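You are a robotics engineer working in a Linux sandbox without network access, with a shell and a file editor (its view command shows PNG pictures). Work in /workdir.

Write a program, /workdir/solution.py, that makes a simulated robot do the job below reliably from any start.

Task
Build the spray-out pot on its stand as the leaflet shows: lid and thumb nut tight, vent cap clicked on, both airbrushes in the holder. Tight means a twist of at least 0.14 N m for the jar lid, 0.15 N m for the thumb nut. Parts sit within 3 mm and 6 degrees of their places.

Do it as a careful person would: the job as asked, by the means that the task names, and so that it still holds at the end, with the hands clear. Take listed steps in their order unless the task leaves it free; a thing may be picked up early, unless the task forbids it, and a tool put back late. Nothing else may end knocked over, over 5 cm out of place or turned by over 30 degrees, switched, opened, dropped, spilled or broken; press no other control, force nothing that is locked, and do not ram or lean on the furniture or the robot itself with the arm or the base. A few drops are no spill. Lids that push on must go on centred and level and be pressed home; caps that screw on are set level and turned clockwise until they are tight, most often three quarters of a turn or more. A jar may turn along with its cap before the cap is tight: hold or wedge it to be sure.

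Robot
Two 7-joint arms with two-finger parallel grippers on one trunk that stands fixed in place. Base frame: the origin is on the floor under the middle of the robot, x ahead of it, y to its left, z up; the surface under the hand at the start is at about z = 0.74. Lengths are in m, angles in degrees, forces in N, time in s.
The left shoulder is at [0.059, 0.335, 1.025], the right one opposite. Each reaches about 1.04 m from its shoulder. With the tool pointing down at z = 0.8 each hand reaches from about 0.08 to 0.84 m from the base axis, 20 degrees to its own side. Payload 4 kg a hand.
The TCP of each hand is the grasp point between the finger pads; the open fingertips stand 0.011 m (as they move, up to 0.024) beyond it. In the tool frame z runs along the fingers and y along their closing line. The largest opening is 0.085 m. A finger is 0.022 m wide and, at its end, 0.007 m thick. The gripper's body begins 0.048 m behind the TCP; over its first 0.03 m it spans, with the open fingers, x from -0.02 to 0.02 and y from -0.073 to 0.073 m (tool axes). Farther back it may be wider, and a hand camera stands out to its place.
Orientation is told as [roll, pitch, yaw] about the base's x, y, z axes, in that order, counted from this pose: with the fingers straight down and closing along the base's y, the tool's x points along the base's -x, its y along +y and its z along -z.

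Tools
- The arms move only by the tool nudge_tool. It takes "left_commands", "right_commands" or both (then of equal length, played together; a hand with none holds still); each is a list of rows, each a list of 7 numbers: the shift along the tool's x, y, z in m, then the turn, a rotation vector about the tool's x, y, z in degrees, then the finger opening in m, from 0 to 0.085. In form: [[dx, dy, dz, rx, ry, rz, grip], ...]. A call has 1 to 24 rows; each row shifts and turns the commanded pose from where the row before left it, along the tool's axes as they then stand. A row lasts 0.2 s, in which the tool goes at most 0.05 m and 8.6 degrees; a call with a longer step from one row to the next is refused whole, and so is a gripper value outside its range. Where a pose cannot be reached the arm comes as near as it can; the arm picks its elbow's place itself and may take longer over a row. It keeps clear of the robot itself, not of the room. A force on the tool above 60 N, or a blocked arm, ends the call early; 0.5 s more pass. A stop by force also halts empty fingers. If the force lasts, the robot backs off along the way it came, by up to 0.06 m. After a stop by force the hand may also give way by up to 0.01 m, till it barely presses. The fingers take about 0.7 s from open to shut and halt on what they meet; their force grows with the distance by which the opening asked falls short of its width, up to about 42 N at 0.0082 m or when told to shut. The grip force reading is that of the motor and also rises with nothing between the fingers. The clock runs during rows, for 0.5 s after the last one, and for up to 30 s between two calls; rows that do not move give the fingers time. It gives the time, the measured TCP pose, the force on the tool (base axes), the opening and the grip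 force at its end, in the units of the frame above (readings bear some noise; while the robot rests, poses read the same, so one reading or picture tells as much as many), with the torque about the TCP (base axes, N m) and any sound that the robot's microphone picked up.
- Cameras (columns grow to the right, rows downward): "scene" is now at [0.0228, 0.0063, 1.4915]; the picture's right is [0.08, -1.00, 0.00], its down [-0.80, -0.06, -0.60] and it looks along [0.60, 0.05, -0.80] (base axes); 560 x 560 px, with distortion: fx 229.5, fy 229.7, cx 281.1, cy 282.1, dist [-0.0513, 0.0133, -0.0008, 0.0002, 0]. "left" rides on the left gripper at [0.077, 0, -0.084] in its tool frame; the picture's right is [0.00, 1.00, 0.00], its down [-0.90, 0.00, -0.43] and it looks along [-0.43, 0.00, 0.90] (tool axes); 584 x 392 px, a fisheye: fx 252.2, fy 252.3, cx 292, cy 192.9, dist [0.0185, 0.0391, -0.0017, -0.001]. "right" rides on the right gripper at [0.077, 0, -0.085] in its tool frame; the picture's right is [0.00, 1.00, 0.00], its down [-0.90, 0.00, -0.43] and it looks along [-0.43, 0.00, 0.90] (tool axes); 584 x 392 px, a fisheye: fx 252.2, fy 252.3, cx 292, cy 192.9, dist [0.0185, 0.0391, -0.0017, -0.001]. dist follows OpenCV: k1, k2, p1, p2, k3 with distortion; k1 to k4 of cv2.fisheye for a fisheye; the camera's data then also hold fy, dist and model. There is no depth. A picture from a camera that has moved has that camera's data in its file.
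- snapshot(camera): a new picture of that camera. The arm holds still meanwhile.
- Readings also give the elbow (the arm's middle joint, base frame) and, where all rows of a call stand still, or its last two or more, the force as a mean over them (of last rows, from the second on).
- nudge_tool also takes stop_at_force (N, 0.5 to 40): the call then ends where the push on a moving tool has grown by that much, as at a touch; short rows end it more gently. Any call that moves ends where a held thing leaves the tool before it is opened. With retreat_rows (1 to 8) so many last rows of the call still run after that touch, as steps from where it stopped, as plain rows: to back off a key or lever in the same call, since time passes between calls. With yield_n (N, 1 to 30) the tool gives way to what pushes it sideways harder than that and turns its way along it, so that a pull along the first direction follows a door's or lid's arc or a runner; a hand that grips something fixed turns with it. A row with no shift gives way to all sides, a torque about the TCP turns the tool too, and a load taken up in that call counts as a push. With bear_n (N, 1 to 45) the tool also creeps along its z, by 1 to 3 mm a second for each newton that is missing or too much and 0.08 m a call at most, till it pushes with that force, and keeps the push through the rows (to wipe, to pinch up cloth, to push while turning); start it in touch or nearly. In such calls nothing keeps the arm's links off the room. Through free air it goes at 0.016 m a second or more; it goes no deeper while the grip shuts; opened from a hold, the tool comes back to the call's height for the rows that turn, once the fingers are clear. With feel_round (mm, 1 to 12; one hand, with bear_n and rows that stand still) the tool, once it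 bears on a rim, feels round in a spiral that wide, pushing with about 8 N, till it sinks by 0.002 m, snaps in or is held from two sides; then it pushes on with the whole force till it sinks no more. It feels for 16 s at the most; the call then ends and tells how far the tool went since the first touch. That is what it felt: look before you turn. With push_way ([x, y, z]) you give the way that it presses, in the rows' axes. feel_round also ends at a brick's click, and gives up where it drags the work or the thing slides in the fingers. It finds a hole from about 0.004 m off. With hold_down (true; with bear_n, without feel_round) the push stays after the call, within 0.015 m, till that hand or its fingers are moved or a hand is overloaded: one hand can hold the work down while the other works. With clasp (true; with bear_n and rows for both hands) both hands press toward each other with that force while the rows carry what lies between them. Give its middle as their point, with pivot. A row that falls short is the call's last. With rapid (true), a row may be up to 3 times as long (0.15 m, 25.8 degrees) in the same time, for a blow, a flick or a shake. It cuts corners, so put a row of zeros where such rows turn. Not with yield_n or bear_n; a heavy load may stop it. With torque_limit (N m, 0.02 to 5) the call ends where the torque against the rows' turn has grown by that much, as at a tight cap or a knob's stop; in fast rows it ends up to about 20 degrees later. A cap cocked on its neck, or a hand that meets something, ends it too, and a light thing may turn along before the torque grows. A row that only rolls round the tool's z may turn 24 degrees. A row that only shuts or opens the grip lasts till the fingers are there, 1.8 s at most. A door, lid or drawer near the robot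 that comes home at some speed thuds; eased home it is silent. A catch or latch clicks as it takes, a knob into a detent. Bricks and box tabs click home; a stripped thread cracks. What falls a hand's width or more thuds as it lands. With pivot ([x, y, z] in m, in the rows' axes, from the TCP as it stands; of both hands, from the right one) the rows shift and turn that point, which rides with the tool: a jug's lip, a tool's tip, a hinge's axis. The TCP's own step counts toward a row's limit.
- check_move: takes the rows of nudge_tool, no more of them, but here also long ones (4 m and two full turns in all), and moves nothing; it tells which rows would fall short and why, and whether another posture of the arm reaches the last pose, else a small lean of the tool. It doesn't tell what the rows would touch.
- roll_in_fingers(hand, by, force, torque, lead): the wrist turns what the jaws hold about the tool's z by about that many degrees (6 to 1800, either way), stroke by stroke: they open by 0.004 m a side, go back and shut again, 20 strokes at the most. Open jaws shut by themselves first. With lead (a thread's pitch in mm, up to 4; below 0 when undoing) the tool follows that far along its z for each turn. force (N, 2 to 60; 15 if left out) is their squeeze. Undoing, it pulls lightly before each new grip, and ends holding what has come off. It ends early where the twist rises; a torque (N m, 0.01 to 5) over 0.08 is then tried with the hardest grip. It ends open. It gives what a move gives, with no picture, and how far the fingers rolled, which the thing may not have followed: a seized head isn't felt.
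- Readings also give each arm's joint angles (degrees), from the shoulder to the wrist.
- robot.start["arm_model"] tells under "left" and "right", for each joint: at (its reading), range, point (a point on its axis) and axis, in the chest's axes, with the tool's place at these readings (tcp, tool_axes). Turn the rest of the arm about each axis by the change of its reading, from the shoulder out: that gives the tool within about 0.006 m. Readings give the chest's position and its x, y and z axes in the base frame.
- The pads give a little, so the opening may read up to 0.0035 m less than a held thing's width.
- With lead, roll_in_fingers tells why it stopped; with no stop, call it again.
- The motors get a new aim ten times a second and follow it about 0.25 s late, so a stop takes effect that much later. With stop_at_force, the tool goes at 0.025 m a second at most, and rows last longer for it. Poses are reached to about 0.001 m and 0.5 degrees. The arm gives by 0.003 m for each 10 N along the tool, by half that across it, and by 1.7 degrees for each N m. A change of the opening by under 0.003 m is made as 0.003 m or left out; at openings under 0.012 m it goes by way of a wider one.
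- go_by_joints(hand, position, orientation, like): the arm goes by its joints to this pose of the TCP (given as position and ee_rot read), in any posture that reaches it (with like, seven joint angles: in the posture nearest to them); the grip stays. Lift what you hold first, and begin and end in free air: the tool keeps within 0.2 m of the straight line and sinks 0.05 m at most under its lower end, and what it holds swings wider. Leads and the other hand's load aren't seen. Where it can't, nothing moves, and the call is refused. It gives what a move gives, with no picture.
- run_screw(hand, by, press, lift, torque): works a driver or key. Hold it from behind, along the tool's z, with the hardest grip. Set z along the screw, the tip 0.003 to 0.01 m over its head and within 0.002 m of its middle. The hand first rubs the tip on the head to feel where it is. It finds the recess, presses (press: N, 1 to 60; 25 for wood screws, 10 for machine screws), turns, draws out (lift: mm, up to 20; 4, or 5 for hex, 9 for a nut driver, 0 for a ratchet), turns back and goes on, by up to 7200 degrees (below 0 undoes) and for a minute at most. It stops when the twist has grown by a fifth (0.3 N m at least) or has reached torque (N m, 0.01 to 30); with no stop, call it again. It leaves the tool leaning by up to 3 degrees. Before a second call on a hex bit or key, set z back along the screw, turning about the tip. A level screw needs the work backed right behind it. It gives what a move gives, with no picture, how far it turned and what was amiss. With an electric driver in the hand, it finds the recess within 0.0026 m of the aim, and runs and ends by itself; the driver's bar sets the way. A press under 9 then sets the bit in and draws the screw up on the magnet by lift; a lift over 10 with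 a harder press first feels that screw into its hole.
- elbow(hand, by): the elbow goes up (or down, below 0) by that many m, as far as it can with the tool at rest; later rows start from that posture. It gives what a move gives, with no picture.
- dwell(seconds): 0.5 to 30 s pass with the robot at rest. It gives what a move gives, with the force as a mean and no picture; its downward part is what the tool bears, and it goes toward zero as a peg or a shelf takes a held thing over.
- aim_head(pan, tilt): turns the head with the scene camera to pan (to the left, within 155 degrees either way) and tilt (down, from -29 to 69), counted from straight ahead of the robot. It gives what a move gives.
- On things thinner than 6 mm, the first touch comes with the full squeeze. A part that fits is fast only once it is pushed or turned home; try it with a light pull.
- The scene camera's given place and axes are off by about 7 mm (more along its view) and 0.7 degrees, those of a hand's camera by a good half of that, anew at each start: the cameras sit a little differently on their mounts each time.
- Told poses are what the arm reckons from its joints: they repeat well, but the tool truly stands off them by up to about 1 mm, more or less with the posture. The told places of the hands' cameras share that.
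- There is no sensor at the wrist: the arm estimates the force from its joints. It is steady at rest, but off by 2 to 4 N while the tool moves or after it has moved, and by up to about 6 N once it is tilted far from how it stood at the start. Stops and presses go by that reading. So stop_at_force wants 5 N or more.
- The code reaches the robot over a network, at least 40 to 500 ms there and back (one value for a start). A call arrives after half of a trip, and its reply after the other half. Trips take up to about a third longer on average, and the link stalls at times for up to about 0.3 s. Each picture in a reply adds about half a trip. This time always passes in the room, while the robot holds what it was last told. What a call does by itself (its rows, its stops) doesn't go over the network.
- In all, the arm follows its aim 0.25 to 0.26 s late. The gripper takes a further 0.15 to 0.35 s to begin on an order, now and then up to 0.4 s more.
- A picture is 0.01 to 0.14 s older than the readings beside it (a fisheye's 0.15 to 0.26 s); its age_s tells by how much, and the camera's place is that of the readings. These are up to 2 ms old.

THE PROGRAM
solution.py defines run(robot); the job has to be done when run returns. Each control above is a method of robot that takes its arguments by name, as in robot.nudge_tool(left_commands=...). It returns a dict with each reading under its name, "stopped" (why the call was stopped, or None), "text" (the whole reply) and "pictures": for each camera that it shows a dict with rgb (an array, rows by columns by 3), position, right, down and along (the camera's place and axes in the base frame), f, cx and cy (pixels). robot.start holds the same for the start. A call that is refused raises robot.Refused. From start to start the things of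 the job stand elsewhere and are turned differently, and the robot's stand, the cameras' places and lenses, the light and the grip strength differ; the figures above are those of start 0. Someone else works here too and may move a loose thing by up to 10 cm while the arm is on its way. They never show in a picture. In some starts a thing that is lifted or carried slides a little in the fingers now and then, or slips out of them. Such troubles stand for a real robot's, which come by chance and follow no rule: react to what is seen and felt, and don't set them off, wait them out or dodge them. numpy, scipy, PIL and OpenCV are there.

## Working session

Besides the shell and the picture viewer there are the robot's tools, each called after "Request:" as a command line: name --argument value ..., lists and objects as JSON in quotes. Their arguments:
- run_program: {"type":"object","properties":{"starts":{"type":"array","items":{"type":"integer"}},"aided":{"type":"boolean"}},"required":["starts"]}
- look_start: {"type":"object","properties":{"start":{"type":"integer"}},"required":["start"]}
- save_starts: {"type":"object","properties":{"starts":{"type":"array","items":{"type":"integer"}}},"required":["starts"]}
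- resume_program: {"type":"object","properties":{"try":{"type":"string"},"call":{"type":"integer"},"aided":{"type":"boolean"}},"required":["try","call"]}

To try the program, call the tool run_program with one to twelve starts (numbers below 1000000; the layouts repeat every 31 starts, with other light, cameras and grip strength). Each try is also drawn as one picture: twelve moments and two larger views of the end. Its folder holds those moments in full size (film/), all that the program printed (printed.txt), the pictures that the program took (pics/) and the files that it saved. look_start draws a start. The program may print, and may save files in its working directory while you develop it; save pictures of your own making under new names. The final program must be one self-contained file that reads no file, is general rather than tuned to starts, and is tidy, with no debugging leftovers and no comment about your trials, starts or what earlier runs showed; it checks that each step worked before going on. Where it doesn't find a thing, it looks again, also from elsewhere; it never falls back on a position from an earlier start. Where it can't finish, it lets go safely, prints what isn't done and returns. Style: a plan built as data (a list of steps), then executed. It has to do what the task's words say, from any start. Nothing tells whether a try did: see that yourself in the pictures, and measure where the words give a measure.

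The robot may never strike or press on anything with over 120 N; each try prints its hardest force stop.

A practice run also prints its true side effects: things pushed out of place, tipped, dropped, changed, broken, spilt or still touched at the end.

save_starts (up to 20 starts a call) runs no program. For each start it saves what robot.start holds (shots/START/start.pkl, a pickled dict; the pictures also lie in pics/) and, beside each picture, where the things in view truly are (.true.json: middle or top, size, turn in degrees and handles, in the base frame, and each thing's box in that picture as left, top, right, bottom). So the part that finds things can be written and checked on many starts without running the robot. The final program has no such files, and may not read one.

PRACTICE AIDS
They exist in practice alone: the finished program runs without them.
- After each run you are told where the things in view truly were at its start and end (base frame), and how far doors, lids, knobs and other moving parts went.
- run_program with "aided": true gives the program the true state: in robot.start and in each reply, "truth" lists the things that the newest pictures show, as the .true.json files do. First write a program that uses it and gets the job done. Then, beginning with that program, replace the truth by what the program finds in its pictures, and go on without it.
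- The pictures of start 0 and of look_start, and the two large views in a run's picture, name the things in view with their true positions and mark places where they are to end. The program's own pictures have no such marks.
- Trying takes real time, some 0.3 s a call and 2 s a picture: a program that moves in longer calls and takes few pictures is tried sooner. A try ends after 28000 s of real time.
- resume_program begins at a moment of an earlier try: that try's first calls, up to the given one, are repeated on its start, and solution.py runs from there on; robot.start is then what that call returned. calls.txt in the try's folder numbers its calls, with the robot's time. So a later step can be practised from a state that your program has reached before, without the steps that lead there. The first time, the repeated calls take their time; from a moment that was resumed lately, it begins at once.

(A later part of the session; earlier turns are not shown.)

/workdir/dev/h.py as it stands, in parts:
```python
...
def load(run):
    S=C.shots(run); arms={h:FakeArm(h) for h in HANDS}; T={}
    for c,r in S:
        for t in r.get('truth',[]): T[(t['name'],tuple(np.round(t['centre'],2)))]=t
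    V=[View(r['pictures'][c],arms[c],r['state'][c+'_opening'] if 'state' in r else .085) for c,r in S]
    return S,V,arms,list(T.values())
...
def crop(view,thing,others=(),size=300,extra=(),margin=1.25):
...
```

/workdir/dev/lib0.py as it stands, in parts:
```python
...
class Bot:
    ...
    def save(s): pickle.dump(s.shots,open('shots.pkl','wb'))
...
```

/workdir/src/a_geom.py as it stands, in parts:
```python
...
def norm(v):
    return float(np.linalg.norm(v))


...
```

Request:
run_program --starts '[274773,847847,280882,230479,231116,355872,380595,264029,609760,750553,697599,270040]'

```text
start 274773: the program ran to its end; ended at 1078 s after 548 calls; force stops 0; side effects: none; picture: runs/048_start274773/film.png
truly, at the start (base frame, m): jar middle [0.763, 0.291, 0.78], turned -110.0 degrees; splash guard middle [0.616, 0.235, 0.765], turned 56.0 degrees; vent filter middle [0.579, 0.319, 0.751], turned 162.0 degrees; square post middle [0.758, -0.25, 0.8], turned -90.0 degrees; holder bar middle [0.732, 0.081, 0.754], turned 82.0 degrees; red-handled airbrush middle [0.616, -0.174, 0.78], turned -90.0 degrees; red-handled airbrush middle [0.635, -0.333, 0.749], turned 139.0 degrees; jar lid middle [0.507, 0.136, 0.762], turned 97.0 degrees; vent cap middle [0.79, -0.004, 0.756], turned 122.0 degrees; thumb nut middle [0.749, 0.207, 0.753], turned -122.0 degrees; pot stand middle [0.613, 0.0, 0.765], turned -90.0 degrees; pot board middle [0.658, 0.0, 0.751], turned -90.0 degrees; pad box middle [0.573, 0.505, 0.754], turned -2.0 degrees; ink middle [0.538, -0.495, 0.777], turned -90.0 degrees; polish tin middle [0.563, 0.585, 0.753], turned -90.0 degrees
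truly, at the end (base frame, m): jar middle [0.614, 0.064, 0.792], turned -165.0 degrees; square post middle [0.613, -0.056, 0.812], turned -90.0 degrees; holder bar middle [0.612, -0.056, 0.851], turned 88.0 degrees; red-handled airbrush middle [0.617, -0.016, 0.875], turned -89.0 degrees; red-handled airbrush middle [0.615, -0.096, 0.875], turned -91.0 degrees; jar lid middle [0.611, 0.064, 0.833], turned -89.0 degrees; vent cap middle [0.614, 0.064, 0.853], turned 62.0 degrees; thumb nut middle [0.612, -0.056, 0.862], turned -167.0 degrees; ink middle [0.538, -0.495, 0.777], turned -90.0 degrees; thinner middle [0.543, -0.565, 0.777], turned -90.0 degrees; fixative middle [0.608, -0.53, 0.777], turned -90.0 degrees; pad box middle [0.573, 0.505, 0.754], turned -2.0 degrees; polish tin middle [0.563, 0.585, 0.753], turned -90.0 degrees; folded white t-shirt middle [0.403, -0.71, 0.771], turned -89.0 degrees; lacquer bottle middle [0.598, 0.665, 0.777], turned -90.0 degrees; folded white t-shirt middle [0.413, -0.705, 0.75], turned -91.0 degrees
truly, parts that move: brown carton right wall turns from 90 (shut) to 0 (open) degrees: 2 at the start, 2 to 2 on the way, 2 at the end; brown carton right top flap turns from 90 (shut) to 0 (open) degrees: -0 at the start, -0 to -0 on the way, -0 at the end
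The pot is built.

start 847847: the program ran to its end; ended at 1264 s after 566 calls; force stops 0; side effects: none; picture: runs/048_start847847/film.png
truly, at the start (base frame, m): jar middle [0.74, 0.294, 0.78], turned 8.0 degrees; splash guard middle [0.588, 0.294, 0.765], turned -47.0 degrees; vent filter middle [0.511, 0.067, 0.752], turned 8.0 degrees; square post middle [0.758, -0.25, 0.8], turned -90.0 degrees; holder bar middle [0.694, 0.034, 0.754], turned 92.0 degrees; red-handled airbrush middle [0.616, -0.174, 0.78], turned -90.0 degrees; red-handled airbrush middle [0.618, -0.373, 0.747], turned 9.0 degrees; jar lid middle [0.537, 0.202, 0.763], turned -131.0 degrees; vent cap middle [0.733, 0.204, 0.756], turned 51.0 degrees; thumb nut middle [0.767, -0.09, 0.753], turned 41.0 degrees; pot stand middle [0.613, 0.0, 0.765], turned -90.0 degrees; pad box middle [0.573, 0.505, 0.754], turned -2.0 degrees; pot board middle [0.658, 0.0, 0.751], turned -90.0 degrees; polish tin middle [0.563, 0.585, 0.753], turned -90.0 degrees
truly, at the end (base frame, m): jar middle [0.614, 0.063, 0.792], turned -147.0 degrees; square post middle [0.613, -0.057, 0.812], turned -89.0 degrees; holder bar middle [0.613, -0.057, 0.851], turned 91.0 degrees; red-handled airbrush middle [0.618, -0.017, 0.874], turned -88.0 degrees; red-handled airbrush middle [0.619, -0.097, 0.874], turned -92.0 degrees; jar lid middle [0.612, 0.063, 0.833], turned -90.0 degrees; vent cap middle [0.614, 0.063, 0.853], turned 16.0 degrees; thumb nut middle [0.613, -0.057, 0.862], turned 113.0 degrees; ink middle [0.538, -0.495, 0.777], turned -90.0 degrees; thinner middle [0.543, -0.565, 0.777], turned -90.0 degrees; pad box middle [0.573, 0.505, 0.754], turned -2.0 degrees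; fixative middle [0.608, -0.53, 0.777], turned -90.0 degrees; polish tin middle [0.563, 0.585, 0.753], turned -90.0 degrees; folded white t-shirt middle [0.403, -0.71, 0.771], turned -89.0 degrees; lacquer bottle middle [0.598, 0.665, 0.777], turned -90.0 degrees; folded white t-shirt middle [0.413, -0.705, 0.75], turned -91.0 degrees
truly, parts that move: brown carton right wall turns from 90 (shut) to 0 (open) degrees: 2 at the start, 2 to 2 on the way, 2 at the end; brown carton right top flap turns from 90 (shut) to 0 (open) degrees: -0 at the start, -0 to -0 on the way, -0 at the end
set the second airbrush into the holder: the second airbrush has slipped out of the fingers
The pot is built.

start 280882: the program ran to its end; ended at 1407 s after 654 calls; force stops 0; side effects: none; picture: runs/048_start280882/film.png
truly, at the start (base frame, m): jar middle [0.794, 0.391, 0.78], turned -93.0 degrees; splash guard middle [0.611, 0.387, 0.765], turned 103.0 degrees; vent filter middle [0.522, 0.17, 0.754], turned -121.0 degrees; square post middle [0.758, -0.15, 0.8], turned -90.0 degrees; holder bar middle [0.753, 0.192, 0.754], turned 176.0 degrees; red-handled airbrush middle [0.532, -0.22, 0.751], turned 52.0 degrees; red-handled airbrush middle [0.616, -0.145, 0.78], turned -90.0 degrees; jar lid middle [0.558, 0.301, 0.763], turned -105.0 degrees; vent cap middle [0.674, 0.29, 0.756], turned 59.0 degrees; thumb nut middle [0.709, 0.041, 0.753], turned -50.0 degrees; pad box middle [0.573, 0.605, 0.754], turned -2.0 degrees; polish tin middle [0.563, 0.685, 0.753], turned -90.0 degrees; pot stand middle [0.613, 0.1, 0.765], turned -90.0 degrees; lacquer bottle middle [0.598, 0.765, 0.777], turned -90.0 degrees; pot board middle [0.658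, 0.1, 0.751], turned -90.0 degrees
truly, at the end (base frame, m): jar middle [0.613, 0.163, 0.792], turned 107.0 degrees; square post middle [0.612, 0.044, 0.812], turned -89.0 degrees; holder bar middle [0.611, 0.044, 0.851], turned 89.0 degrees; red-handled airbrush middle [0.615, 0.004, 0.875], turned -90.0 degrees; red-handled airbrush middle [0.616, 0.084, 0.875], turned -90.0 degrees; jar lid middle [0.61, 0.163, 0.833], turned -90.0 degrees; vent cap middle [0.613, 0.163, 0.853], turned 26.0 degrees; thumb nut middle [0.611, 0.044, 0.862], turned -57.0 degrees; thinner middle [0.543, -0.465, 0.777], turned -90.0 degrees; folded white t-shirt middle [0.403, -0.61, 0.771], turned -89.0 degrees; ink middle [0.538, -0.395, 0.777], turned -90.0 degrees; folded white t-shirt middle [0.413, -0.606, 0.75], turned -91.0 degrees; fixative middle [0.608, -0.43, 0.777], turned -90.0 degrees; pad box middle [0.573, 0.605, 0.754], turned -2.0 degrees; caddy middle [0.593, -0.615, 0.757], turned -90.0 degrees; polish tin middle [0.563, 0.685, 0.753], turned -90.0 degrees
truly, parts that move: brown carton right wall turns from 90 (shut) to 0 (open) degrees: 2 at the start, 2 to 2 on the way, 2 at the end
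set the jar into the stand's ring: the jar has slid in the fingers
set the holder bar on the post: the holder bar is no longer where it was
set the second airbrush into the holder: the second airbrush does not go home
The pot is built.

start 230479: the program ran to its end; ended at 1290 s after 605 calls; force stops 0; side effects: none; picture: runs/048_start230479/film.png
truly, at the start (base frame, m): jar middle [0.728, 0.205, 0.78], turned -90.0 degrees; splash guard middle [0.643, 0.21, 0.765], turned -90.0 degrees; vent filter middle [0.533, 0.117, 0.754], turned -136.0 degrees; square post middle [0.758, -0.3, 0.8], turned -90.0 degrees; holder bar middle [0.737, 0.014, 0.754], turned -134.0 degrees; red-handled airbrush middle [0.61, -0.367, 0.752], turned 131.0 degrees; red-handled airbrush middle [0.616, -0.294, 0.78], turned -90.0 degrees; jar lid middle [0.596, 0.125, 0.763], turned -90.0 degrees; vent cap middle [0.717, 0.096, 0.756], turned -17.0 degrees; thumb nut middle [0.793, -0.128, 0.753], turned -9.0 degrees; pot stand middle [0.613, -0.05, 0.765], turned -90.0 degrees; pot board middle [0.658, -0.05, 0.751], turned -90.0 degrees; pad box middle [0.573, 0.455, 0.754], turned -2.0 degrees
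truly, at the end (base frame, m): jar middle [0.615, 0.012, 0.792], turned 116.0 degrees; square post middle [0.613, -0.108, 0.812], turned -88.0 degrees; holder bar middle [0.613, -0.108, 0.851], turned -89.0 degrees; red-handled airbrush middle [0.62, -0.148, 0.874], turned -90.0 degrees; red-handled airbrush middle [0.618, -0.067, 0.875], turned -89.0 degrees; jar lid middle [0.612, 0.012, 0.833], turned -90.0 degrees; vent cap middle [0.615, 0.012, 0.853], turned -38.0 degrees; thumb nut middle [0.613, -0.108, 0.862], turned 39.0 degrees; ink middle [0.538, -0.545, 0.777], turned -90.0 degrees; thinner middle [0.543, -0.615, 0.777], turned -90.0 degrees; polish tin middle [0.563, 0.535, 0.753], turned -90.0 degrees; pad box middle [0.573, 0.455, 0.754], turned -2.0 degrees; fixative middle [0.608, -0.58, 0.777], turned -90.0 degrees; lacquer bottle middle [0.598, 0.615, 0.777], turned -90.0 degrees; brown carton right wall middle [0.413, 0.675, 0.744], turned to 2.0 degrees (shut 90.0, open 0.0); touch-up bottle middle [0.593, 0.685, 0.777], turned -90.0 degrees
truly, parts that move: brown carton right wall turns from 90 (shut) to 0 (open) degrees: 2 at the start, 2 to 2 on the way, 2 at the end; brown carton right top flap turns from 90 (shut) to 0 (open) degrees: -0 at the start, -0 to -0 on the way, -0 at the end
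set the holder bar on the post: the holder bar is no longer where it was
set the second airbrush into the holder: the second airbrush does not go home
The pot is built.

start 231116: the program ran to its end; ended at 1299 s after 649 calls; force stops 0; side effects: none; picture: runs/048_start231116/film.png
truly, at the start (base frame, m): jar middle [0.692, 0.286, 0.78], turned 128.0 degrees; splash guard middle [0.475, 0.344, 0.759], turned 178.0 degrees; vent filter middle [0.592, 0.289, 0.754], turned -159.0 degrees; square post middle [0.708, -0.25, 0.8], turned -90.0 degrees; holder bar middle [0.753, 0.021, 0.752], turned -91.0 degrees; red-handled airbrush middle [0.573, -0.345, 0.749], turned 56.0 degrees; red-handled airbrush middle [0.566, -0.245, 0.78], turned -90.0 degrees; jar lid middle [0.469, 0.209, 0.763], turned -59.0 degrees; vent cap middle [0.619, 0.152, 0.756], turned -40.0 degrees; thumb nut middle [0.728, 0.119, 0.753], turned -160.0 degrees; pot stand middle [0.563, 0.0, 0.765], turned -90.0 degrees; pot board middle [0.608, 0.0, 0.751], turned -90.0 degrees; pad box middle [0.523, 0.505, 0.754], turned -2.0 degrees; polish tin middle [0.513, 0.585, 0.753], turned -90.0 degrees
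truly, at the end (base frame, m): jar middle [0.563, 0.062, 0.792], turned -95.0 degrees; square post middle [0.563, -0.058, 0.812], turned -89.0 degrees; holder bar middle [0.563, -0.058, 0.851], turned -89.0 degrees; red-handled airbrush middle [0.569, -0.098, 0.875], turned -91.0 degrees; red-handled airbrush middle [0.568, -0.018, 0.874], turned -87.0 degrees; jar lid middle [0.561, 0.062, 0.833], turned -90.0 degrees; vent cap middle [0.563, 0.062, 0.853], turned -44.0 degrees; thumb nut middle [0.563, -0.058, 0.862], turned 172.0 degrees; ink middle [0.488, -0.495, 0.777], turned -90.0 degrees; thinner middle [0.493, -0.565, 0.777], turned -90.0 degrees; fixative middle [0.558, -0.53, 0.777], turned -90.0 degrees; pad box middle [0.523, 0.505, 0.754], turned -2.0 degrees; polish tin middle [0.513, 0.585, 0.753], turned -90.0 degrees; lacquer bottle middle [0.548, 0.665, 0.777], turned -90.0 degrees; folded white t-shirt middle [0.353, -0.71, 0.771], turned -89.0 degrees; folded white t-shirt middle [0.363, -0.706, 0.75], turned -91.0 degrees
truly, parts that move: brown carton right top flap turns from 90 (shut) to 0 (open) degrees: -0 at the start, -0 to -0 on the way, -0 at the end
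set the first airbrush into the holder: the first airbrush has slid in the fingers
The pot is built.

start 355872: the program ran to its end; ended at 1238 s after 601 calls; force stops 0; side effects: none; picture: runs/048_start355872/film.png
truly, at the start (base frame, m): jar middle [0.748, 0.207, 0.78], turned 170.0 degrees; splash guard middle [0.573, 0.223, 0.762], turned -81.0 degrees; vent filter middle [0.649, 0.16, 0.754], turned 97.0 degrees; square post middle [0.758, -0.35, 0.8], turned -90.0 degrees; holder bar middle [0.738, -0.149, 0.754], turned -149.0 degrees; red-handled airbrush middle [0.505, -0.256, 0.751], turned 32.0 degrees; red-handled airbrush middle [0.62, -0.429, 0.75], turned 73.0 degrees; jar lid middle [0.525, 0.072, 0.763], turned 119.0 degrees; vent cap middle [0.706, 0.0, 0.756], turned -35.0 degrees; thumb nut middle [0.716, -0.286, 0.753], turned -142.0 degrees; pot stand middle [0.613, -0.1, 0.765], turned -90.0 degrees; pad box middle [0.573, 0.405, 0.754], turned -2.0 degrees; pot board middle [0.658, -0.1, 0.751], turned -90.0 degrees; polish tin middle [0.563, 0.485, 0.753], turned -90.0 degrees
truly, at the end (base frame, m): jar middle [0.613, -0.038, 0.792], turned 132.0 degrees; square post middle [0.613, -0.158, 0.812], turned -91.0 degrees; holder bar middle [0.612, -0.158, 0.851], turned -92.0 degrees; red-handled airbrush middle [0.617, -0.199, 0.874], turned -93.0 degrees; red-handled airbrush middle [0.619, -0.118, 0.874], turned -90.0 degrees; jar lid middle [0.611, -0.038, 0.833], turned -90.0 degrees; vent cap middle [0.613, -0.038, 0.853], turned -42.0 degrees; thumb nut middle [0.612, -0.158, 0.862], turned -137.0 degrees; ink middle [0.538, -0.595, 0.777], turned -90.0 degrees; polish tin middle [0.563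, 0.485, 0.753], turned -90.0 degrees; lacquer bottle middle [0.598, 0.565, 0.777], turned -90.0 degrees; brown carton right wall middle [0.413, 0.625, 0.744], turned to 2.0 degrees (shut 90.0, open 0.0); brown carton right top flap middle [0.495, 0.625, 0.744], turned to -0.0 degrees (shut 90.0, open 0.0); pad box middle [0.573, 0.405, 0.754], turned -2.0 degrees; thinner middle [0.543, -0.665, 0.777], turned -90.0 degrees; brown carton back wall middle [0.413, 0.655, 0.751], turned to 178.0 degrees (shut 90.0, open 0.0)
truly, parts that move: brown carton right wall turns from 90 (shut) to 0 (open) degrees: 2 at the start, 2 to 2 on the way, 2 at the end; brown carton right top flap turns from 90 (shut) to 0 (open) degrees: -0 at the start, -0 to -0 on the way, -0 at the end; brown carton back wall turns from 90 (shut) to 0 (open) degrees: 178 at the start, 178 to 178 on the way, 178 at the end
The pot is built.

start 380595: the program ran to its end; ended at 1339 s after 716 calls; force stops 0; side effects: none; picture: runs/048_start380595/film.png
truly, at the start (base frame, m): jar middle [0.65, 0.208, 0.78], turned -78.0 degrees; splash guard middle [0.646, 0.29, 0.765], turned 167.0 degrees; vent filter middle [0.739, 0.318, 0.751], turned -170.0 degrees; square post middle [0.758, -0.25, 0.8], turned -90.0 degrees; holder bar middle [0.773, -0.069, 0.754], turned 98.0 degrees; red-handled airbrush middle [0.496, -0.16, 0.75], turned -93.0 degrees; red-handled airbrush middle [0.593, -0.324, 0.751], turned 114.0 degrees; jar lid middle [0.57, 0.187, 0.763], turned -4.0 degrees; vent cap middle [0.726, 0.147, 0.756], turned 116.0 degrees; thumb nut middle [0.711, 0.014, 0.753], turned 75.0 degrees; pot stand middle [0.613, 0.0, 0.765], turned -90.0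 degrees; pot board middle [0.658, 0.0, 0.751], turned -90.0 degrees; ink middle [0.538, -0.495, 0.777], turned -90.0 degrees; pad box middle [0.573, 0.505, 0.754], turned -2.0 degrees; fixative middle [0.608, -0.53, 0.777], turned -90.0 degrees
truly, at the end (base frame, m): jar middle [0.613, 0.061, 0.792], turned -1.0 degrees; square post middle [0.613, -0.058, 0.812], turned -89.0 degrees; holder bar middle [0.613, -0.059, 0.851], turned 89.0 degrees; red-handled airbrush middle [0.619, -0.018, 0.874], turned -89.0 degrees; red-handled airbrush middle [0.618, -0.098, 0.874], turned -90.0 degrees; jar lid middle [0.611, 0.061, 0.833], turned -89.0 degrees; vent cap middle [0.613, 0.061, 0.853], turned 90.0 degrees; thumb nut middle [0.613, -0.058, 0.862], turned 86.0 degrees; ink middle [0.538, -0.495, 0.777], turned -90.0 degrees; thinner middle [0.543, -0.565, 0.777], turned -90.0 degrees; pad box middle [0.573, 0.505, 0.754], turned -2.0 degrees; fixative middle [0.608, -0.53, 0.777], turned -90.0 degrees; polish tin middle [0.563, 0.585, 0.753], turned -90.0 degrees; folded white t-shirt middle [0.403, -0.71, 0.771], turned -89.0 degrees; lacquer bottle middle [0.598, 0.665, 0.777], turned -90.0 degrees; folded white t-shirt middle [0.413, -0.706, 0.75], turned -91.0 degrees
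truly, parts that move: brown carton right wall turns from 90 (shut) to 0 (open) degrees: 2 at the start, 2 to 2 on the way, 2 at the end; brown carton right top flap turns from 90 (shut) to 0 (open) degrees: -0 at the start, -0 to -0 on the way, -0 at the end
set the filter into the lid: the filter is not to be seen
set the holder bar on the post: the holder bar has slipped out of the fingers
set the second airbrush into the holder: the second airbrush has slipped out of the fingers
set the second airbrush into the holder: the second airbrush has slid in the fingers
The pot is built.

start 264029: the program ran to its end; ended at 1082 s after 537 calls; force stops 0; side effects: none; picture: runs/048_start264029/film.png
truly, at the start (base frame, m): jar middle [0.732, 0.317, 0.78], turned -117.0 degrees; splash guard middle [0.645, 0.335, 0.765], turned 22.0 degrees; vent filter middle [0.534, 0.265, 0.754], turned -50.0 degrees; square post middle [0.758, -0.2, 0.8], turned -90.0 degrees; holder bar middle [0.725, -0.077, 0.754], turned -177.0 degrees; red-handled airbrush middle [0.616, -0.125, 0.78], turned -90.0 degrees; red-handled airbrush middle [0.513, -0.206, 0.751], turned -12.0 degrees; jar lid middle [0.508, 0.193, 0.762], turned 138.0 degrees; vent cap middle [0.776, 0.225, 0.756], turned 109.0 degrees; thumb nut middle [0.698, 0.166, 0.753], turned 18.0 degrees; pot stand middle [0.613, 0.05, 0.765], turned -90.0 degrees; pot board middle [0.658, 0.05, 0.751], turned -90.0 degrees; pad box middle [0.573, 0.555, 0.754], turned -2.0 degrees
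truly, at the end (base frame, m): jar middle [0.613, 0.111, 0.792], turned -159.0 degrees; square post middle [0.613, -0.008, 0.812], turned -89.0 degrees; holder bar middle [0.613, -0.008, 0.851], turned -89.0 degrees; red-handled airbrush middle [0.617, 0.032, 0.875], turned -89.0 degrees; red-handled airbrush middle [0.619, -0.049, 0.874], turned -91.0 degrees; jar lid middle [0.611, 0.111, 0.833], turned -90.0 degrees; vent cap middle [0.613, 0.111, 0.853], turned 113.0 degrees; thumb nut middle [0.613, -0.008, 0.862], turned -72.0 degrees; thinner middle [0.543, -0.515, 0.777], turned -90.0 degrees; ink middle [0.538, -0.445, 0.777], turned -90.0 degrees; fixative middle [0.608, -0.48, 0.777], turned -90.0 degrees; pad box middle [0.573, 0.555, 0.754], turned -2.0 degrees; folded white t-shirt middle [0.403, -0.66, 0.771], turned -89.0 degrees; folded white t-shirt middle [0.413, -0.656, 0.75], turned -91.0 degrees; polish tin middle [0.563, 0.635, 0.753], turned -90.0 degrees; caddy middle [0.593, -0.665, 0.757], turned -90.0 degrees
truly, parts that move: brown carton right wall turns from 90 (shut) to 0 (open) degrees: 2 at the start, 2 to 2 on the way, 2 at the end; brown carton right top flap turns from 90 (shut) to 0 (open) degrees: -0 at the start, -0 to -0 on the way, -0 at the end
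The pot is built.

start 609760: the program ran to its end; ended at 1436 s after 630 calls; force stops 0; side effects: none; picture: runs/048_start609760/film.png
truly, at the start (base frame, m): jar middle [0.644, 0.348, 0.78], turned 20.0 degrees; splash guard middle [0.54, 0.212, 0.765], turned -111.0 degrees; vent filter middle [0.755, 0.313, 0.751], turned 139.0 degrees; square post middle [0.708, -0.2, 0.8], turned -90.0 degrees; holder bar middle [0.715, 0.052, 0.754], turned 42.0 degrees; red-handled airbrush middle [0.566, -0.124, 0.78], turned -90.0 degrees; red-handled airbrush middle [0.526, -0.272, 0.751], turned 50.0 degrees; jar lid middle [0.501, 0.299, 0.763], turned 40.0 degrees; vent cap middle [0.696, 0.208, 0.756], turned 153.0 degrees; thumb nut middle [0.698, -0.126, 0.753], turned 93.0 degrees; pot stand middle [0.563, 0.05, 0.765], turned -90.0 degrees; pot board middle [0.608, 0.05, 0.751], turned -90.0 degrees; pad box middle [0.523, 0.555, 0.754], turned -2.0 degrees; ink middle [0.488, -0.445, 0.777], turned -90.0 degrees
truly, at the end (base frame, m): jar middle [0.563, 0.112, 0.792], turned 49.0 degrees; square post middle [0.563, -0.008, 0.812], turned -90.0 degrees; holder bar middle [0.563, -0.008, 0.851], turned 89.0 degrees; red-handled airbrush middle [0.568, 0.032, 0.875], turned -89.0 degrees; red-handled airbrush middle [0.567, -0.048, 0.875], turned -91.0 degrees; jar lid middle [0.561, 0.112, 0.833], turned -90.0 degrees; vent cap middle [0.563, 0.112, 0.853], turned 121.0 degrees; thumb nut middle [0.563, -0.008, 0.862], turned 43.0 degrees; thinner middle [0.493, -0.515, 0.777], turned -90.0 degrees; ink middle [0.488, -0.445, 0.777], turned -90.0 degrees; fixative middle [0.558, -0.48, 0.777], turned -90.0 degrees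; pad box middle [0.523, 0.555, 0.754], turned -2.0 degrees; polish tin middle [0.513, 0.635, 0.753], turned -90.0 degrees; folded white t-shirt middle [0.353, -0.66, 0.771], turned -89.0 degrees; folded white t-shirt middle [0.363, -0.656, 0.75], turned -91.0 degrees; caddy middle [0.543, -0.665, 0.757], turned -90.0 degrees
set the filter into the lid: the filter is not to be seen
set the second airbrush into the holder: the second airbrush has slid in the fingers
set the second airbrush into the holder: the second airbrush has slid in the fingers
set the second airbrush into the holder: the second airbrush has slid in the fingers
The pot is built.

start 750553: the program ran to its end; ended at 1355 s after 630 calls; force stops 0; side effects: none; picture: runs/048_start750553/film.png
truly, at the start (base frame, m): jar middle [0.702, 0.162, 0.78], turned 24.0 degrees; splash guard middle [0.534, 0.171, 0.765], turned 89.0 degrees; vent filter middle [0.588, 0.082, 0.754], turned -112.0 degrees; square post middle [0.708, -0.35, 0.8], turned -90.0 degrees; holder bar middle [0.668, 0.045, 0.754], turned -70.0 degrees; red-handled airbrush middle [0.453, -0.356, 0.751], turned 12.0 degrees; red-handled airbrush middle [0.576, -0.427, 0.751], turned -46.0 degrees; jar lid middle [0.47, 0.052, 0.763], turned -97.0 degrees; vent cap middle [0.739, -0.06, 0.756], turned -160.0 degrees; thumb nut middle [0.741, -0.229, 0.753], turned -79.0 degrees; pad box middle [0.523, 0.405, 0.754], turned -2.0 degrees; pot stand middle [0.563, -0.1, 0.765], turned -90.0 degrees; pot board middle [0.608, -0.1, 0.751], turned -90.0 degrees; polish tin middle [0.513, 0.485, 0.753], turned -90.0 degrees; ink middle [0.488, -0.595, 0.777], turned -90.0 degrees
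truly, at the end (base frame, m): jar middle [0.564, -0.038, 0.792], turned -134.0 degrees; square post middle [0.563, -0.158, 0.812], turned -89.0 degrees; holder bar middle [0.563, -0.158, 0.851], turned -90.0 degrees; red-handled airbrush middle [0.567, -0.118, 0.875], turned -90.0 degrees; red-handled airbrush middle [0.57, -0.198, 0.874], turned -91.0 degrees; jar lid middle [0.561, -0.038, 0.833], turned -89.0 degrees; vent cap middle [0.564, -0.038, 0.853], turned -156.0 degrees; thumb nut middle [0.563, -0.158, 0.862], turned -75.0 degrees; ink middle [0.488, -0.595, 0.777], turned -90.0 degrees; lacquer bottle middle [0.548, 0.565, 0.777], turned -90.0 degrees; polish tin middle [0.513, 0.485, 0.753], turned -90.0 degrees; pad box middle [0.523, 0.405, 0.754], turned -2.0 degrees; touch-up bottle middle [0.543, 0.635, 0.777], turned -90.0 degrees; fixative middle [0.558, -0.63, 0.777], turned -90.0 degrees; thinner middle [0.493, -0.665, 0.777], turned -90.0 degrees; brown carton right top flap middle [0.445, 0.625, 0.744], turned to -0.0 degrees (shut 90.0, open 0.0)
truly, parts that move: brown carton right top flap turns from 90 (shut) to 0 (open) degrees: -0 at the start, -0 to -0 on the way, -0 at the end; brown carton back top flap turns from 90 (shut) to 0 (open) degrees: 0 at the start, 0 to 0 on the way, 0 at the end
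set the first airbrush into the holder: the fingers did not close on the first airbrush
set the second airbrush into the holder: the fingers did not close on the second airbrush
The pot is built.

start 697599: the program ran to its end; ended at 1356 s after 651 calls; force stops 0; side effects: none; picture: runs/048_start697599/film.png
truly, at the start (base frame, m): jar middle [0.714, 0.373, 0.78], turned -62.0 degrees; splash guard middle [0.599, 0.401, 0.765], turned 83.0 degrees; vent filter middle [0.535, 0.246, 0.754], turned 174.0 degrees; square post middle [0.708, -0.15, 0.8], turned -90.0 degrees; holder bar middle [0.615, 0.3, 0.754], turned 69.0 degrees; red-handled airbrush middle [0.566, -0.074, 0.78], turned -90.0 degrees; red-handled airbrush middle [0.557, -0.231, 0.749], turned 77.0 degrees; jar lid middle [0.457, 0.13, 0.762], turned 5.0 degrees; vent cap middle [0.701, 0.29, 0.756], turned 176.0 degrees; thumb nut middle [0.753, -0.003, 0.752], turned -46.0 degrees; pad box middle [0.523, 0.605, 0.754], turned -2.0 degrees; pot stand middle [0.563, 0.1, 0.765], turned -90.0 degrees; polish tin middle [0.513, 0.685, 0.753], turned -90.0 degrees; pot board middle [0.608, 0.1, 0.751], turned -90.0 degrees; lacquer bottle middle [0.548, 0.765, 0.777], turned -90.0 degrees; touch-up bottle middle [0.543, 0.835, 0.777], turned -90.0 degrees
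truly, at the end (base frame, m): jar middle [0.564, 0.162, 0.792], turned -9.0 degrees; square post middle [0.563, 0.042, 0.812], turned -89.0 degrees; holder bar middle [0.563, 0.042, 0.851], turned 89.0 degrees; red-handled airbrush middle [0.568, 0.082, 0.875], turned -89.0 degrees; red-handled airbrush middle [0.569, 0.002, 0.874], turned -92.0 degrees; jar lid middle [0.562, 0.162, 0.833], turned -90.0 degrees; vent cap middle [0.564, 0.162, 0.853], turned 147.0 degrees; thumb nut middle [0.563, 0.042, 0.862], turned -110.0 degrees; thinner middle [0.493, -0.465, 0.777], turned -90.0 degrees; ink middle [0.488, -0.395, 0.777], turned -90.0 degrees; fixative middle [0.558, -0.43, 0.777], turned -90.0 degrees; folded white t-shirt middle [0.353, -0.61, 0.771], turned -89.0 degrees; pad box middle [0.523, 0.605, 0.754], turned -2.0 degrees; folded white t-shirt middle [0.363, -0.606, 0.75], turned -91.0 degrees; caddy middle [0.543, -0.615, 0.757], turned -90.0 degrees; polish tin middle [0.513, 0.685, 0.753], turned -90.0 degrees
set the filter into the lid: the filter has slid in the fingers
set the filter into the lid: the filter is not seen where it should be
The pot is built.

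start 270040: the program ran to its end; ended at 1229 s after 629 calls; force stops 0; side effects: none; picture: runs/048_start270040/film.png
truly, at the start (base frame, m): jar middle [0.667, 0.226, 0.78], turned 21.0 degrees; splash guard middle [0.524, 0.186, 0.765], turned -23.0 degrees; vent filter middle [0.533, 0.076, 0.754], turned 76.0 degrees; square post middle [0.758, -0.3, 0.8], turned -90.0 degrees; holder bar middle [0.782, 0.077, 0.754], turned 96.0 degrees; red-handled airbrush middle [0.616, -0.225, 0.78], turned -90.0 degrees; red-handled airbrush middle [0.618, -0.407, 0.747], turned -168.0 degrees; jar lid middle [0.608, 0.116, 0.763], turned -104.0 degrees; vent cap middle [0.72, 0.125, 0.756], turned -63.0 degrees; thumb nut middle [0.791, -0.21, 0.753], turned 54.0 degrees; pad box middle [0.573, 0.455, 0.754], turned -2.0 degrees; polish tin middle [0.563, 0.535, 0.753], turned -90.0 degrees; pot stand middle [0.613, -0.05, 0.765], turned -90.0 degrees; pot board middle [0.658, -0.05, 0.751], turned -90.0 degrees; lacquer bottle middle [0.598, 0.615, 0.777], turned -90.0 degrees
truly, at the end (base frame, m): jar middle [0.613, 0.012, 0.792], turned -138.0 degrees; square post middle [0.612, -0.108, 0.812], turned -90.0 degrees; holder bar middle [0.611, -0.108, 0.851], turned 89.0 degrees; red-handled airbrush middle [0.616, -0.068, 0.875], turned -89.0 degrees; red-handled airbrush middle [0.616, -0.148, 0.874], turned -91.0 degrees; jar lid middle [0.611, 0.012, 0.833], turned -90.0 degrees; vent cap middle [0.613, 0.012, 0.853], turned -75.0 degrees; thumb nut middle [0.611, -0.108, 0.862], turned 100.0 degrees; ink middle [0.538, -0.545, 0.777], turned -90.0 degrees; thinner middle [0.543, -0.615, 0.777], turned -90.0 degrees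; polish tin middle [0.563, 0.535, 0.753], turned -90.0 degrees; pad box middle [0.573, 0.455, 0.754], turned -2.0 degrees; fixative middle [0.608, -0.58, 0.777], turned -90.0 degrees; lacquer bottle middle [0.598, 0.615, 0.777], turned -90.0 degrees; brown carton right wall middle [0.413, 0.675, 0.744], turned to 2.0 degrees (shut 90.0, open 0.0); brown carton right top flap middle [0.495, 0.675, 0.744], turned to -0.0 degrees (shut 90.0, open 0.0)
truly, parts that move: brown carton right wall turns from 90 (shut) to 0 (open) degrees: 2 at the start, 2 to 2 on the way, 2 at the end; brown carton right top flap turns from 90 (shut) to 0 (open) degrees: -0 at the start, -0 to -0 on the way, -0 at the end
set the thumb nut on the stud: the thumb nut has slipped out of the fingers
set the thumb nut on the stud: the thumb nut has slipped out of the fingers
set the second airbrush into the holder: the second airbrush has slid in the fingers
The pot is built.
```

View /workdir/runs/048_start697599/film.png

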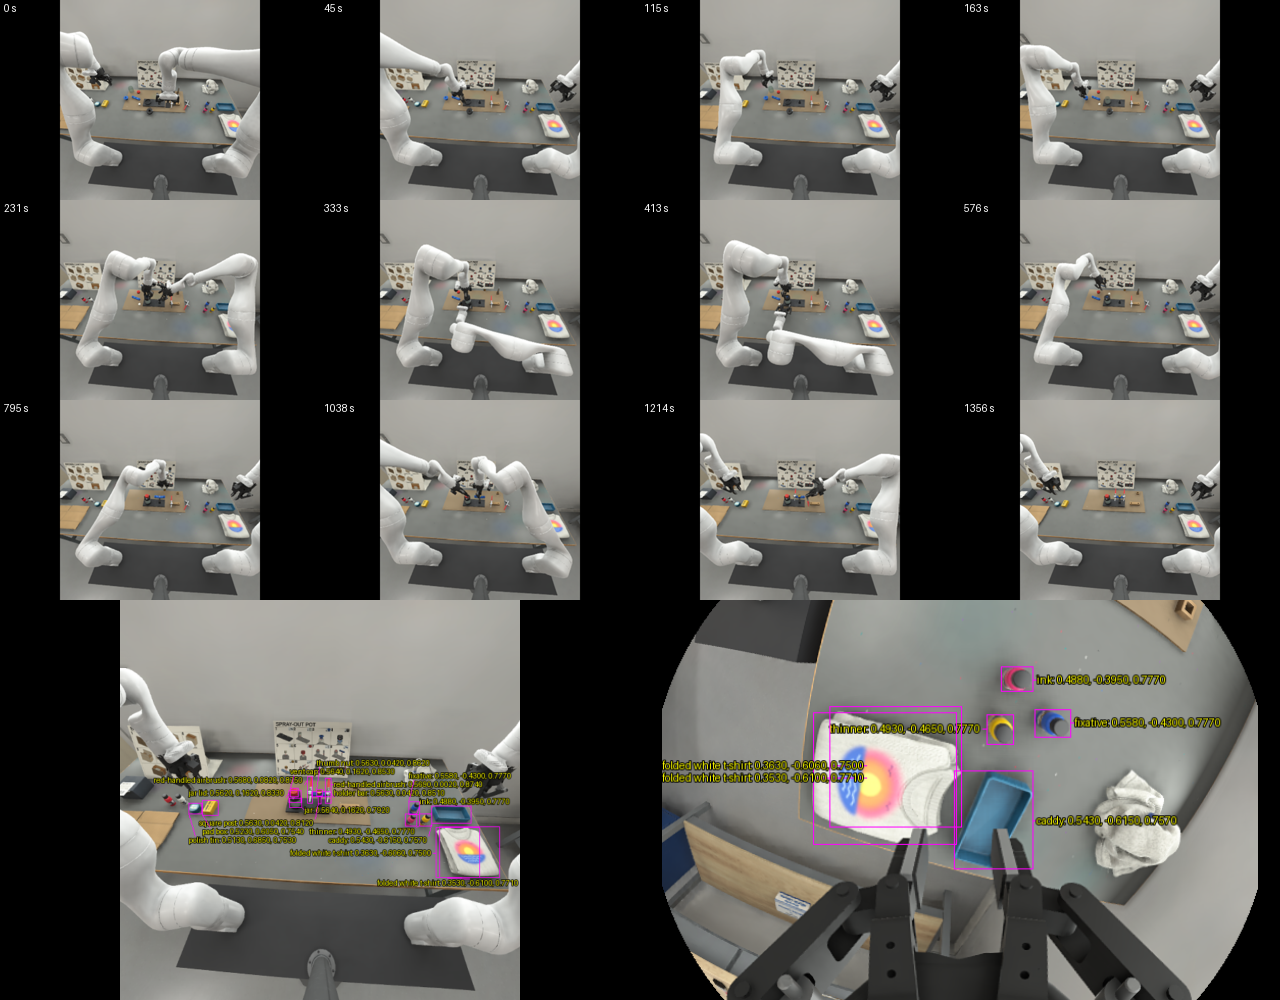

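```bash
cd /workdir && ls runs/048_start697599 && ls runs/048_start697599/pics | wc -l && sed -n 1,12p runs/048_start697599/calls.txt | cut -c1-260 && grep -n "^PLAN" -A 40 solution.py
```

```text
calls.txt
film
film.png
pics
printed.txt
solution.py
264
1 14.9 s go_by_joints
2 18.7 s go_by_joints
3 21.6 s nudge_tool
4 22.8 s dwell
5 23.0 s snapshot
6 25.2 s nudge_tool
7 26.5 s dwell
8 26.7 s snapshot
9 29.8 s nudge_tool
10 32.3 s nudge_tool
11 33.5 s dwell
12 33.7 s snapshot
2010:PLAN = [
2011-    Step("find the stand and the parts", Fitter.survey),
2012-    Step("set the jar into the stand's ring", Fitter.put, (JAR_SEAT,)),
2013-    Step("hang the splash guard into the jar", Fitter.put, (GUARD_SEAT,)),
2014-    Step("set the lid on the jar", Fitter.put, (LID_SEAT,)),
2015-    Step("screw the lid tight", Fitter.tighten_lid, (LID_SEAT,)),
2016-    Step("turn the lid's port to the front", Fitter.face_port, (LID_SEAT,)),
2017-    Step("set the filter into the lid", Fitter.put, (FILTER_SEAT,)),
2018-    Step("click the vent cap on", Fitter.click_on, (CAP_SEAT,)),
2019-    Step("set the post into its socket", Fitter.put, (POST_SEAT,)),
2020-    Step("set the holder bar on the post", Fitter.put, (BAR_SEAT,)),
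2021-    Step("set the thumb nut on the stud", Fitter.put, (NUT_SEAT,)),
2022-    Step("screw the thumb nut tight", Fitter.tighten_nut, (NUT_SEAT,)),
2023-    Step("set the first airbrush into the holder", Fitter.put, (INNER_SEAT,)),
2024-    Step("set the second airbrush into the holder", Fitter.put, (OUTER_SEAT,)),
2025-    Step("see that the first airbrush still sits right", Fitter.review, (INNER_SEAT,)),
2026-    Step("see that the second airbrush still sits right", Fitter.review, (OUTER_SEAT,)),
2027-]
2028-LET_GO = [Step("free the hands", Fitter.recover), Step("take the hands away", Fitter.withdraw)]
2029-
2030-
2031-def run(robot):
2032-    fitter = Fitter(robot)
2033-    left_over = list(itertools.dropwhile(fitter.carry_out, PLAN))
2034-    left_over += [step for step in LET_GO if not fitter.carry_out(step)]
2035-    print("Not done: " + "; ".join(step.words for step in left_over) if left_over else "The pot is built.")
```

```bash
cd /workdir && cmp solution.py dev/solution_048.py && cmp solution.py runs/048_start697599/solution.py && echo same && ls runs/048_start697599/pics | grep png | tr '\n' ' ' | cut -c1-2500; echo; awk '$2>480 && $2<900' runs/048_start697599/calls.txt | awk '{printf "%s:%s:%s ", $1,$2,substr($4,1,4)}' | cut -c1-3500; echo; cat runs/048_start697599/pics/$(ls runs/048_start697599/pics | grep json | sed -n 40p)
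```

```text
same
000_left.png 000_right.png 000_scene.png 007_left.png 010_right.png 016_left.png 019_left.png 023_left.png 027_left.png 030_left.png 037_right.png 040_right.png 044_right.png 048_right.png 051_right.png 059_left.png 069_left.png 074_right.png 081_left.png 083_right.png 090_left.png 100_left.png 104_right.png 111_left.png 114_right.png 121_left.png 130_left.png 134_right.png 141_left.png 143_right.png 162_right.png 173_left.png 175_right.png 182_left.png 184_right.png 191_left.png 193_right.png 199_left.png 201_right.png 208_left.png 210_right.png 216_left.png 218_right.png 224_left.png 226_right.png 234_left.png 236_right.png 242_left.png 245_right.png 250_left.png 252_right.png 264_left.png 275_left.png 279_right.png 289_left.png 293_right.png 305_left.png 309_left.png 314_left.png 318_left.png 323_left.png 331_left.png 335_right.png 342_left.png 347_right.png 353_left.png 361_left.png 366_right.png 372_left.png 378_right.png 391_left.png 393_right.png 400_right.png 409_right.png 413_left.png 419_right.png 422_left.png 428_left.png 437_left.png 441_right.png 447_left.png 450_right.png 457_left.png 470_left.png 474_left.png 480_left.png 485_right.png 491_right.png 499_right.png 503_left.png 509_right.png 512_left.png 517_right.png 520_left.png 527_right.png 530_left.png 536_right.png 538_left.png 543_right.png 545_left.png 551_right.png 553_left.png 558_right.png 560_left.png 565_right.png 567_left.png 572_right.png 574_left.png 584_left.png 592_left.png 596_right.png 603_left.png 605_right.png 611_right.png 624_right.png 628_left.png 635_right.png 640_left.png 644_left.png 646_left.png 648_right.png 657_left.png 668_left.png 672_right.png 679_left.png 681_right.png 684_left.png 686_left.png 690_right.png 694_right.png 696_right.png 700_left.png 

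230:480.1:nudg 231:482.1:nudg 232:484.2:nudg 233:486.2:nudg 234:487.7:elbo 235:488.7:nudg 236:490.4:nudg 237:491.6:dwel 238:491.8:snap 239:495.4:nudg 240:497.8:nudg 241:499.0:dwel 242:499.2:snap 243:502.6:dwel 244:503.9:dwel 245:506.8:nudg 246:510.1:nudg 247:512.7:nudg 248:514.4:nudg 249:516.1:nudg 250:517.3:dwel 251:517.5:snap 252:520.2:nudg 253:522.6:nudg 254:523.8:dwel 255:524.0:snap 256:527.4:dwel 257:528.7:dwel 258:531.7:nudg 259:534.7:nudg 260:537.6:nudg 261:542.1:nudg 262:543.4:nudg 263:544.4:nudg 264:546.4:nudg 265:547.6:dwel 266:547.8:snap 267:551.6:nudg 268:553.9:nudg 269:555.1:dwel 270:555.3:snap 271:558.9:nudg 272:561.3:nudg 273:562.6:nudg 274:563.8:dwel 275:564.0:snap 276:566.8:nudg 277:568.9:nudg 278:570.1:dwel 279:570.3:snap 280:576.2:nudg 281:577.7:nudg 282:578.9:dwel 283:579.1:snap 284:580.5:nudg 285:581.8:nudg 286:583.3:nudg 287:584.6:nudg 288:586.6:nudg 289:588.1:nudg 290:589.3:dwel 291:589.5:snap 292:594.1:nudg 293:595.1:nudg 294:596.3:dwel 295:596.5:snap 296:599.6:nudg 297:602.5:nudg 298:604.0:nudg 299:605.4:nudg 300:606.6:dwel 301:606.8:snap 302:610.3:nudg 303:612.5:elbo 304:613.4:nudg 305:614.6:dwel 306:614.8:snap 307:619.9:nudg 308:622.0:nudg 309:623.5:nudg 310:625.5:nudg 311:626.7:dwel 312:626.9:snap 313:627.9:nudg 314:629.4:nudg 315:631.2:nudg 316:632.5:nudg 317:634.7:nudg 318:636.4:nudg 319:637.6:dwel 320:637.8:snap 321:642.2:nudg 322:643.8:nudg 323:645.0:dwel 324:645.2:snap 325:646.5:nudg 326:650.4:nudg 327:651.7:nudg 328:653.1:nudg 329:654.3:dwel 330:654.5:snap 331:657.4:nudg 332:658.4:nudg 333:659.9:elbo 334:661.0:nudg 335:662.2:dwel 336:662.4:snap 337:664.4:nudg 338:665.3:nudg 339:668.1:nudg 340:670.4:nudg 341:672.7:nudg 342:675.0:nudg 343:677.3:nudg 344:680.1:nudg 345:682.1:nudg 346:683.4:nudg 347:684.6:dwel 348:684.8:snap 349:686.1:dwel 350:686.4:snap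 351:690.0:nudg 352:692.5:nudg 353:693.8:nudg 354:695.9:nudg 355:697.9:nudg 356:699.1:dwel 357:699.3:snap 358:701.1:nudg 359:705.1:nudg 360:706.6:nudg 361:708.3:nudg 362:710.8:nudg 363:712.5:nudg 364:713.7:dwel 365:713.9:snap 366:716.7:nudg 367:720.0:nudg 368:721.2:dwel 369:721.4:snap 370:722.9:nudg 371:727.6:nudg 372:728.9:nudg 373:731.2:nudg 374:732.5:dwel 375:732.6:snap 376:734.3:nudg 377:735.5:dwel 378:735.7:snap 379:741.4:nudg 380:742.9:nudg 381:746.1:nudg 382:748.4:nudg 383:749.6:dwel 384:749.8:snap 385:750.9:nudg 386:752.4:nudg 387:754.4:nudg 388:755.7:nudg 389:758.6:nudg 390:760.1:nudg 391:761.3:dwel 392:761.5:snap 393:764.5:nudg 394:766.6:nudg 395:767.8:dwel 396:768.0:snap 397:769.7:nudg 398:774.3:nudg 399:775.6:nudg 400:777.0:nudg 401:778.2:dwel 402:778.4:snap 403:779.7:nudg 404:780.9:dwel 405:781.2:snap 406:786.1:nudg 407:788.8:nudg 408:790.1:nudg 409:794.8:nudg 410:796.0:dwel 411:796.1:snap 412:798.0:nudg 413:799.7:nudg 414:801.2:nudg 415:802.5:nudg 416:805.6:nudg 417:807.0:nudg 418:810.8:nudg 419:812.1:nudg 420:813.5:nudg 421:815.7:nudg 422:816.7:nudg 423:818.1:dwel 424:818.3:snap 425:822.0:nudg 426:823.1:nudg 427:824.3:dwel 428:824.5:snap 429:828.2:nudg 430:830.9:nudg 431:832.4:elbo 432:833.3:nudg 433:834.5:dwel 434:834.8:snap 435:839.4:nudg 436:841.1:nudg 437:842.3:dwel 438:842.5:snap 439:847.6:nudg 440:848.9:nudg 441:851.9:nudg 442:852.8:nudg 443:854.0:dwel 444:854.2:snap 445:855.2:nudg 446:856.7:nudg 447:858.7:nudg 448:860.0:nudg 449:862.2:nudg 450:863.9:nudg 451:865.1:dwel 452:865.3:snap 453:868.1:nudg 454:871.1:nudg 455:872.3:dwel 456:872.5:snap 457:874.0:nudg 458:876.8:nudg 459:878.1:nudg 460:879.5:nudg 461:880.7:dwel 462:880.9:snap 463:8

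{"position": [0.563, 0.2403, 0.9342], "right": [1.0, 0.0016, 0.0022], "down": [0.0005, -0.9027, 0.4302], "along": [0.0027, -0.4302, -0.9027], "f": 252.2, "cx": 292.0, "cy": 192.9, "fy": 252.3, "dist": [0.0185, 0.0391, -0.0017, -0.001], "model": "fisheye", "age_s": 0.243}
```

```bash
cd /workdir && grep -n "    def put" -A 75 solution.py | cut -c1-140
```

```text
1794:    def put(self, seat):
1795-        """Set a part into its seat, in stages where one grasp will not do."""
1796-        part = self.bench.parts[seat.part]
1797-        period, lean = (0, 15) if seat.thread else (part.period, 100)
1798-        for _ in range(5):
1799-            if part.support:
1800-                return
1801-            self.locate(part)
1802-            target = self.target(seat)
1803-            move = self.choose(part, part.grips, alike(target, period), lean)
1804-            if part.shape is BRUSH and part.pose[2, 2] < 0.8:
1805-                staged = self.choose(part, part.grips, alike(target, 0))
1806-                move = staged if move is None or move.cost > staged.cost + 2.5 else move
1807-            if move is None:
1808-                self.set_aside(part)
1809-                continue
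1810-            self.pick(part, move)
1811-            self.insert(move.arm, seat, heading((inverse(target) @ move.target)[:3, 0]))
1812-            self.release(move.arm)
1813-            part.pose = shifted(part.pose, max(-self.proud(seat) - 1, 0) * MM * Z)
1814-            self.check(move.arm, seat)
1815-            if not part.support:
1816-                self.check_anew(seat)
1817-        if not part.support:
1818-            raise Trouble(f"the {part.name} does not sit in its place")
1819-
1820-    def review(self, seat):
1821-        """Look once more at a fitted part, and set it right if it has been disturbed."""
1822-        if self.bench.parts[seat.part].support:
1823-            self.check_anew(seat)
1824-        self.put(seat)
1825-
1826-    def overhead(self, arm, part):
1827-        """How awkward it is for an arm to work on a part from straight above."""
1828-        pose = frame(part.centre + 0.055 * Z, turn(Z, 180) @ DOWN)
1829-        return arm.strain(pose) + arm.posture(pose).reach
1830-
1831-    def station(self, arm, part, by=0):
1832-        """Where to grasp an upright part from above so that the wrist has room to turn by some degrees."""
1833-        upright = frame(part.pose[:3, 3], turn(Z, heading(part.pose[:3, 0])))
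1834-
1835-        def cost(pose):
1836-            roll = arm.posture(pose).roll
1837-            ends = np.array([roll, roll - np.clip(by, -170, 170)])
1838-            return abs(roll - arm.posture(arm.aim).roll) + 1000 * np.any(np.abs(ends - 192) > 150)
1839-
1840-        return min((upright @ grasp.tool for grasp in grasps([replace(part.grips[0], pitches=(0,))])), key=cost)
1841-
1842-    def straddle(self, arm, seat):
1843-        """Bring the open fingers down on both sides of a fitted part."""
1844-        part = self.bench.parts[seat.part]
1845-        arm.jaws((part.grips[0].width + 17) * MM)
1846-        self.travel(arm, backed(self.station(arm, part, 170), 0.035))
1847-        self.measure(arm, seat, leeway((1, 1, 0.5), (0.5, 0.5, 4)), leeway(3, 4))
1848-        if arm.touch(self.station(arm, part, 170), 9):
1849-            raise Trouble(f"the fingers met something on their way to the {part.name}")
1850-
1851-    def twist(self, arm, seat, by, torque, pitch=0.0):
1852-        """Turn a straddled part clockwise. Tells whether the twist rose to the torque."""
1853-        part, thread = self.bench.parts[seat.part], seat.thread
1854-        arm.jaws((part.grips[0].width + 17) * MM)
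1855-        arm.go(*arm.sweep(arm.aim, self.station(arm, part, by)))
1856-        rolled, tight = arm.roll(by, torque, pitch)
1857-        height = np.clip(self.proud(seat) - abs(pitch) * rolled / 360, -thread.pitch * thread.turns, 0)
1858-        part.pose = shifted(part.pose, (height - self.proud(seat)) * MM * Z) @ frame(rot=turn(Z, -rolled))
1859-        self.measure(arm, seat, leeway((1, 1, 0.5), (0.5, 0.5, 8)), leeway(3, 4))
1860-        return tight
1861-
1862-    def screw_down(self, arm, seat):
1863-        """Run a part down its thread, snug it, and try that it withstands the twist that is asked."""
1864-        part, thread = self.bench.parts[seat.part], seat.thread
1865-        stroke, proofs = 170 if part.period else 900, [thread.torque + spare for spare in (0.04, 0.04, 0.03, 0.02)]
1866-        self.straddle(arm, seat)
1867-        for _ in range(math.ceil(360 * (thread.turns + 0.5) / stroke)):
1868-            if self.twist(arm, seat, stroke, proofs[0], thread.pitch):
1869-                break
```

```bash
cd /workdir && cat > dev/hidden_check.py <<'EOF'
import glob, json, os, sys
import numpy as np, cv2
from PIL import Image, ImageDraw
JARS = {274773:(.614,.064),847847:(.614,.063),280882:(.613,.163),230479:(.615,.012),231116:(.563,.062),355872:(.613,-.038),
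        380595:(.613,.061),264029:(.613,.111),609760:(.563,.112),750553:(.564,-.038),697599:(.564,.162),270040:(.613,.012)}
def crops(start, z=0.835, half=0.04, size=110):
    p = np.array([*JARS[start], z])
    for f in sorted(glob.glob(f'runs/048_start{start}/pics/*.png')):
        if 'scene' in f: continue
        c = json.load(open(f[:-4] + '.json'))
        d = p - c['position']; q = np.array([d @ c['right'], d @ c['down'], d @ c['along']])
        r = np.linalg.norm(d)
        if q[2] < 0.02 or r > 0.26: continue
        K = np.array([[c['f'], 0, c['cx']], [0, c['fy'], c['cy']], [0, 0, 1.]])
        u, v = cv2.fisheye.projectPoints(q.reshape(1, 1, 3), np.zeros(3), np.zeros(3), K, np.array(c['dist'], float))[0].ravel()
        if not (40 < u < 544 and 30 < v < 300): continue
        h = c['f'] * half / r
        im = Image.open(f).convert('RGB').crop((int(u-h), int(v-h), int(u+h), int(v+h))).resize((size, size), Image.LANCZOS)
        yield os.path.basename(f)[:-4], im, -d[2] / r
def sheet(items, cols, out, size=110):
    S = Image.new('RGB', (cols*size, -(-len(items)//cols)*size))
    for i, (n, im) in enumerate(items):
        im = im.copy(); ImageDraw.Draw(im).text((2, 2), n, fill='yellow'); S.paste(im, (i % cols*size, i//cols*size))
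    S.save(out)
if __name__ == '__main__':
    sheet([(n, im) for n, im, _ in crops(697599) if 60 < int(n[:3]) < 430], 10, 'dev/hidden_697599.png')
EOF
python3 dev/hidden_check.py
```

```text
(no output)
```

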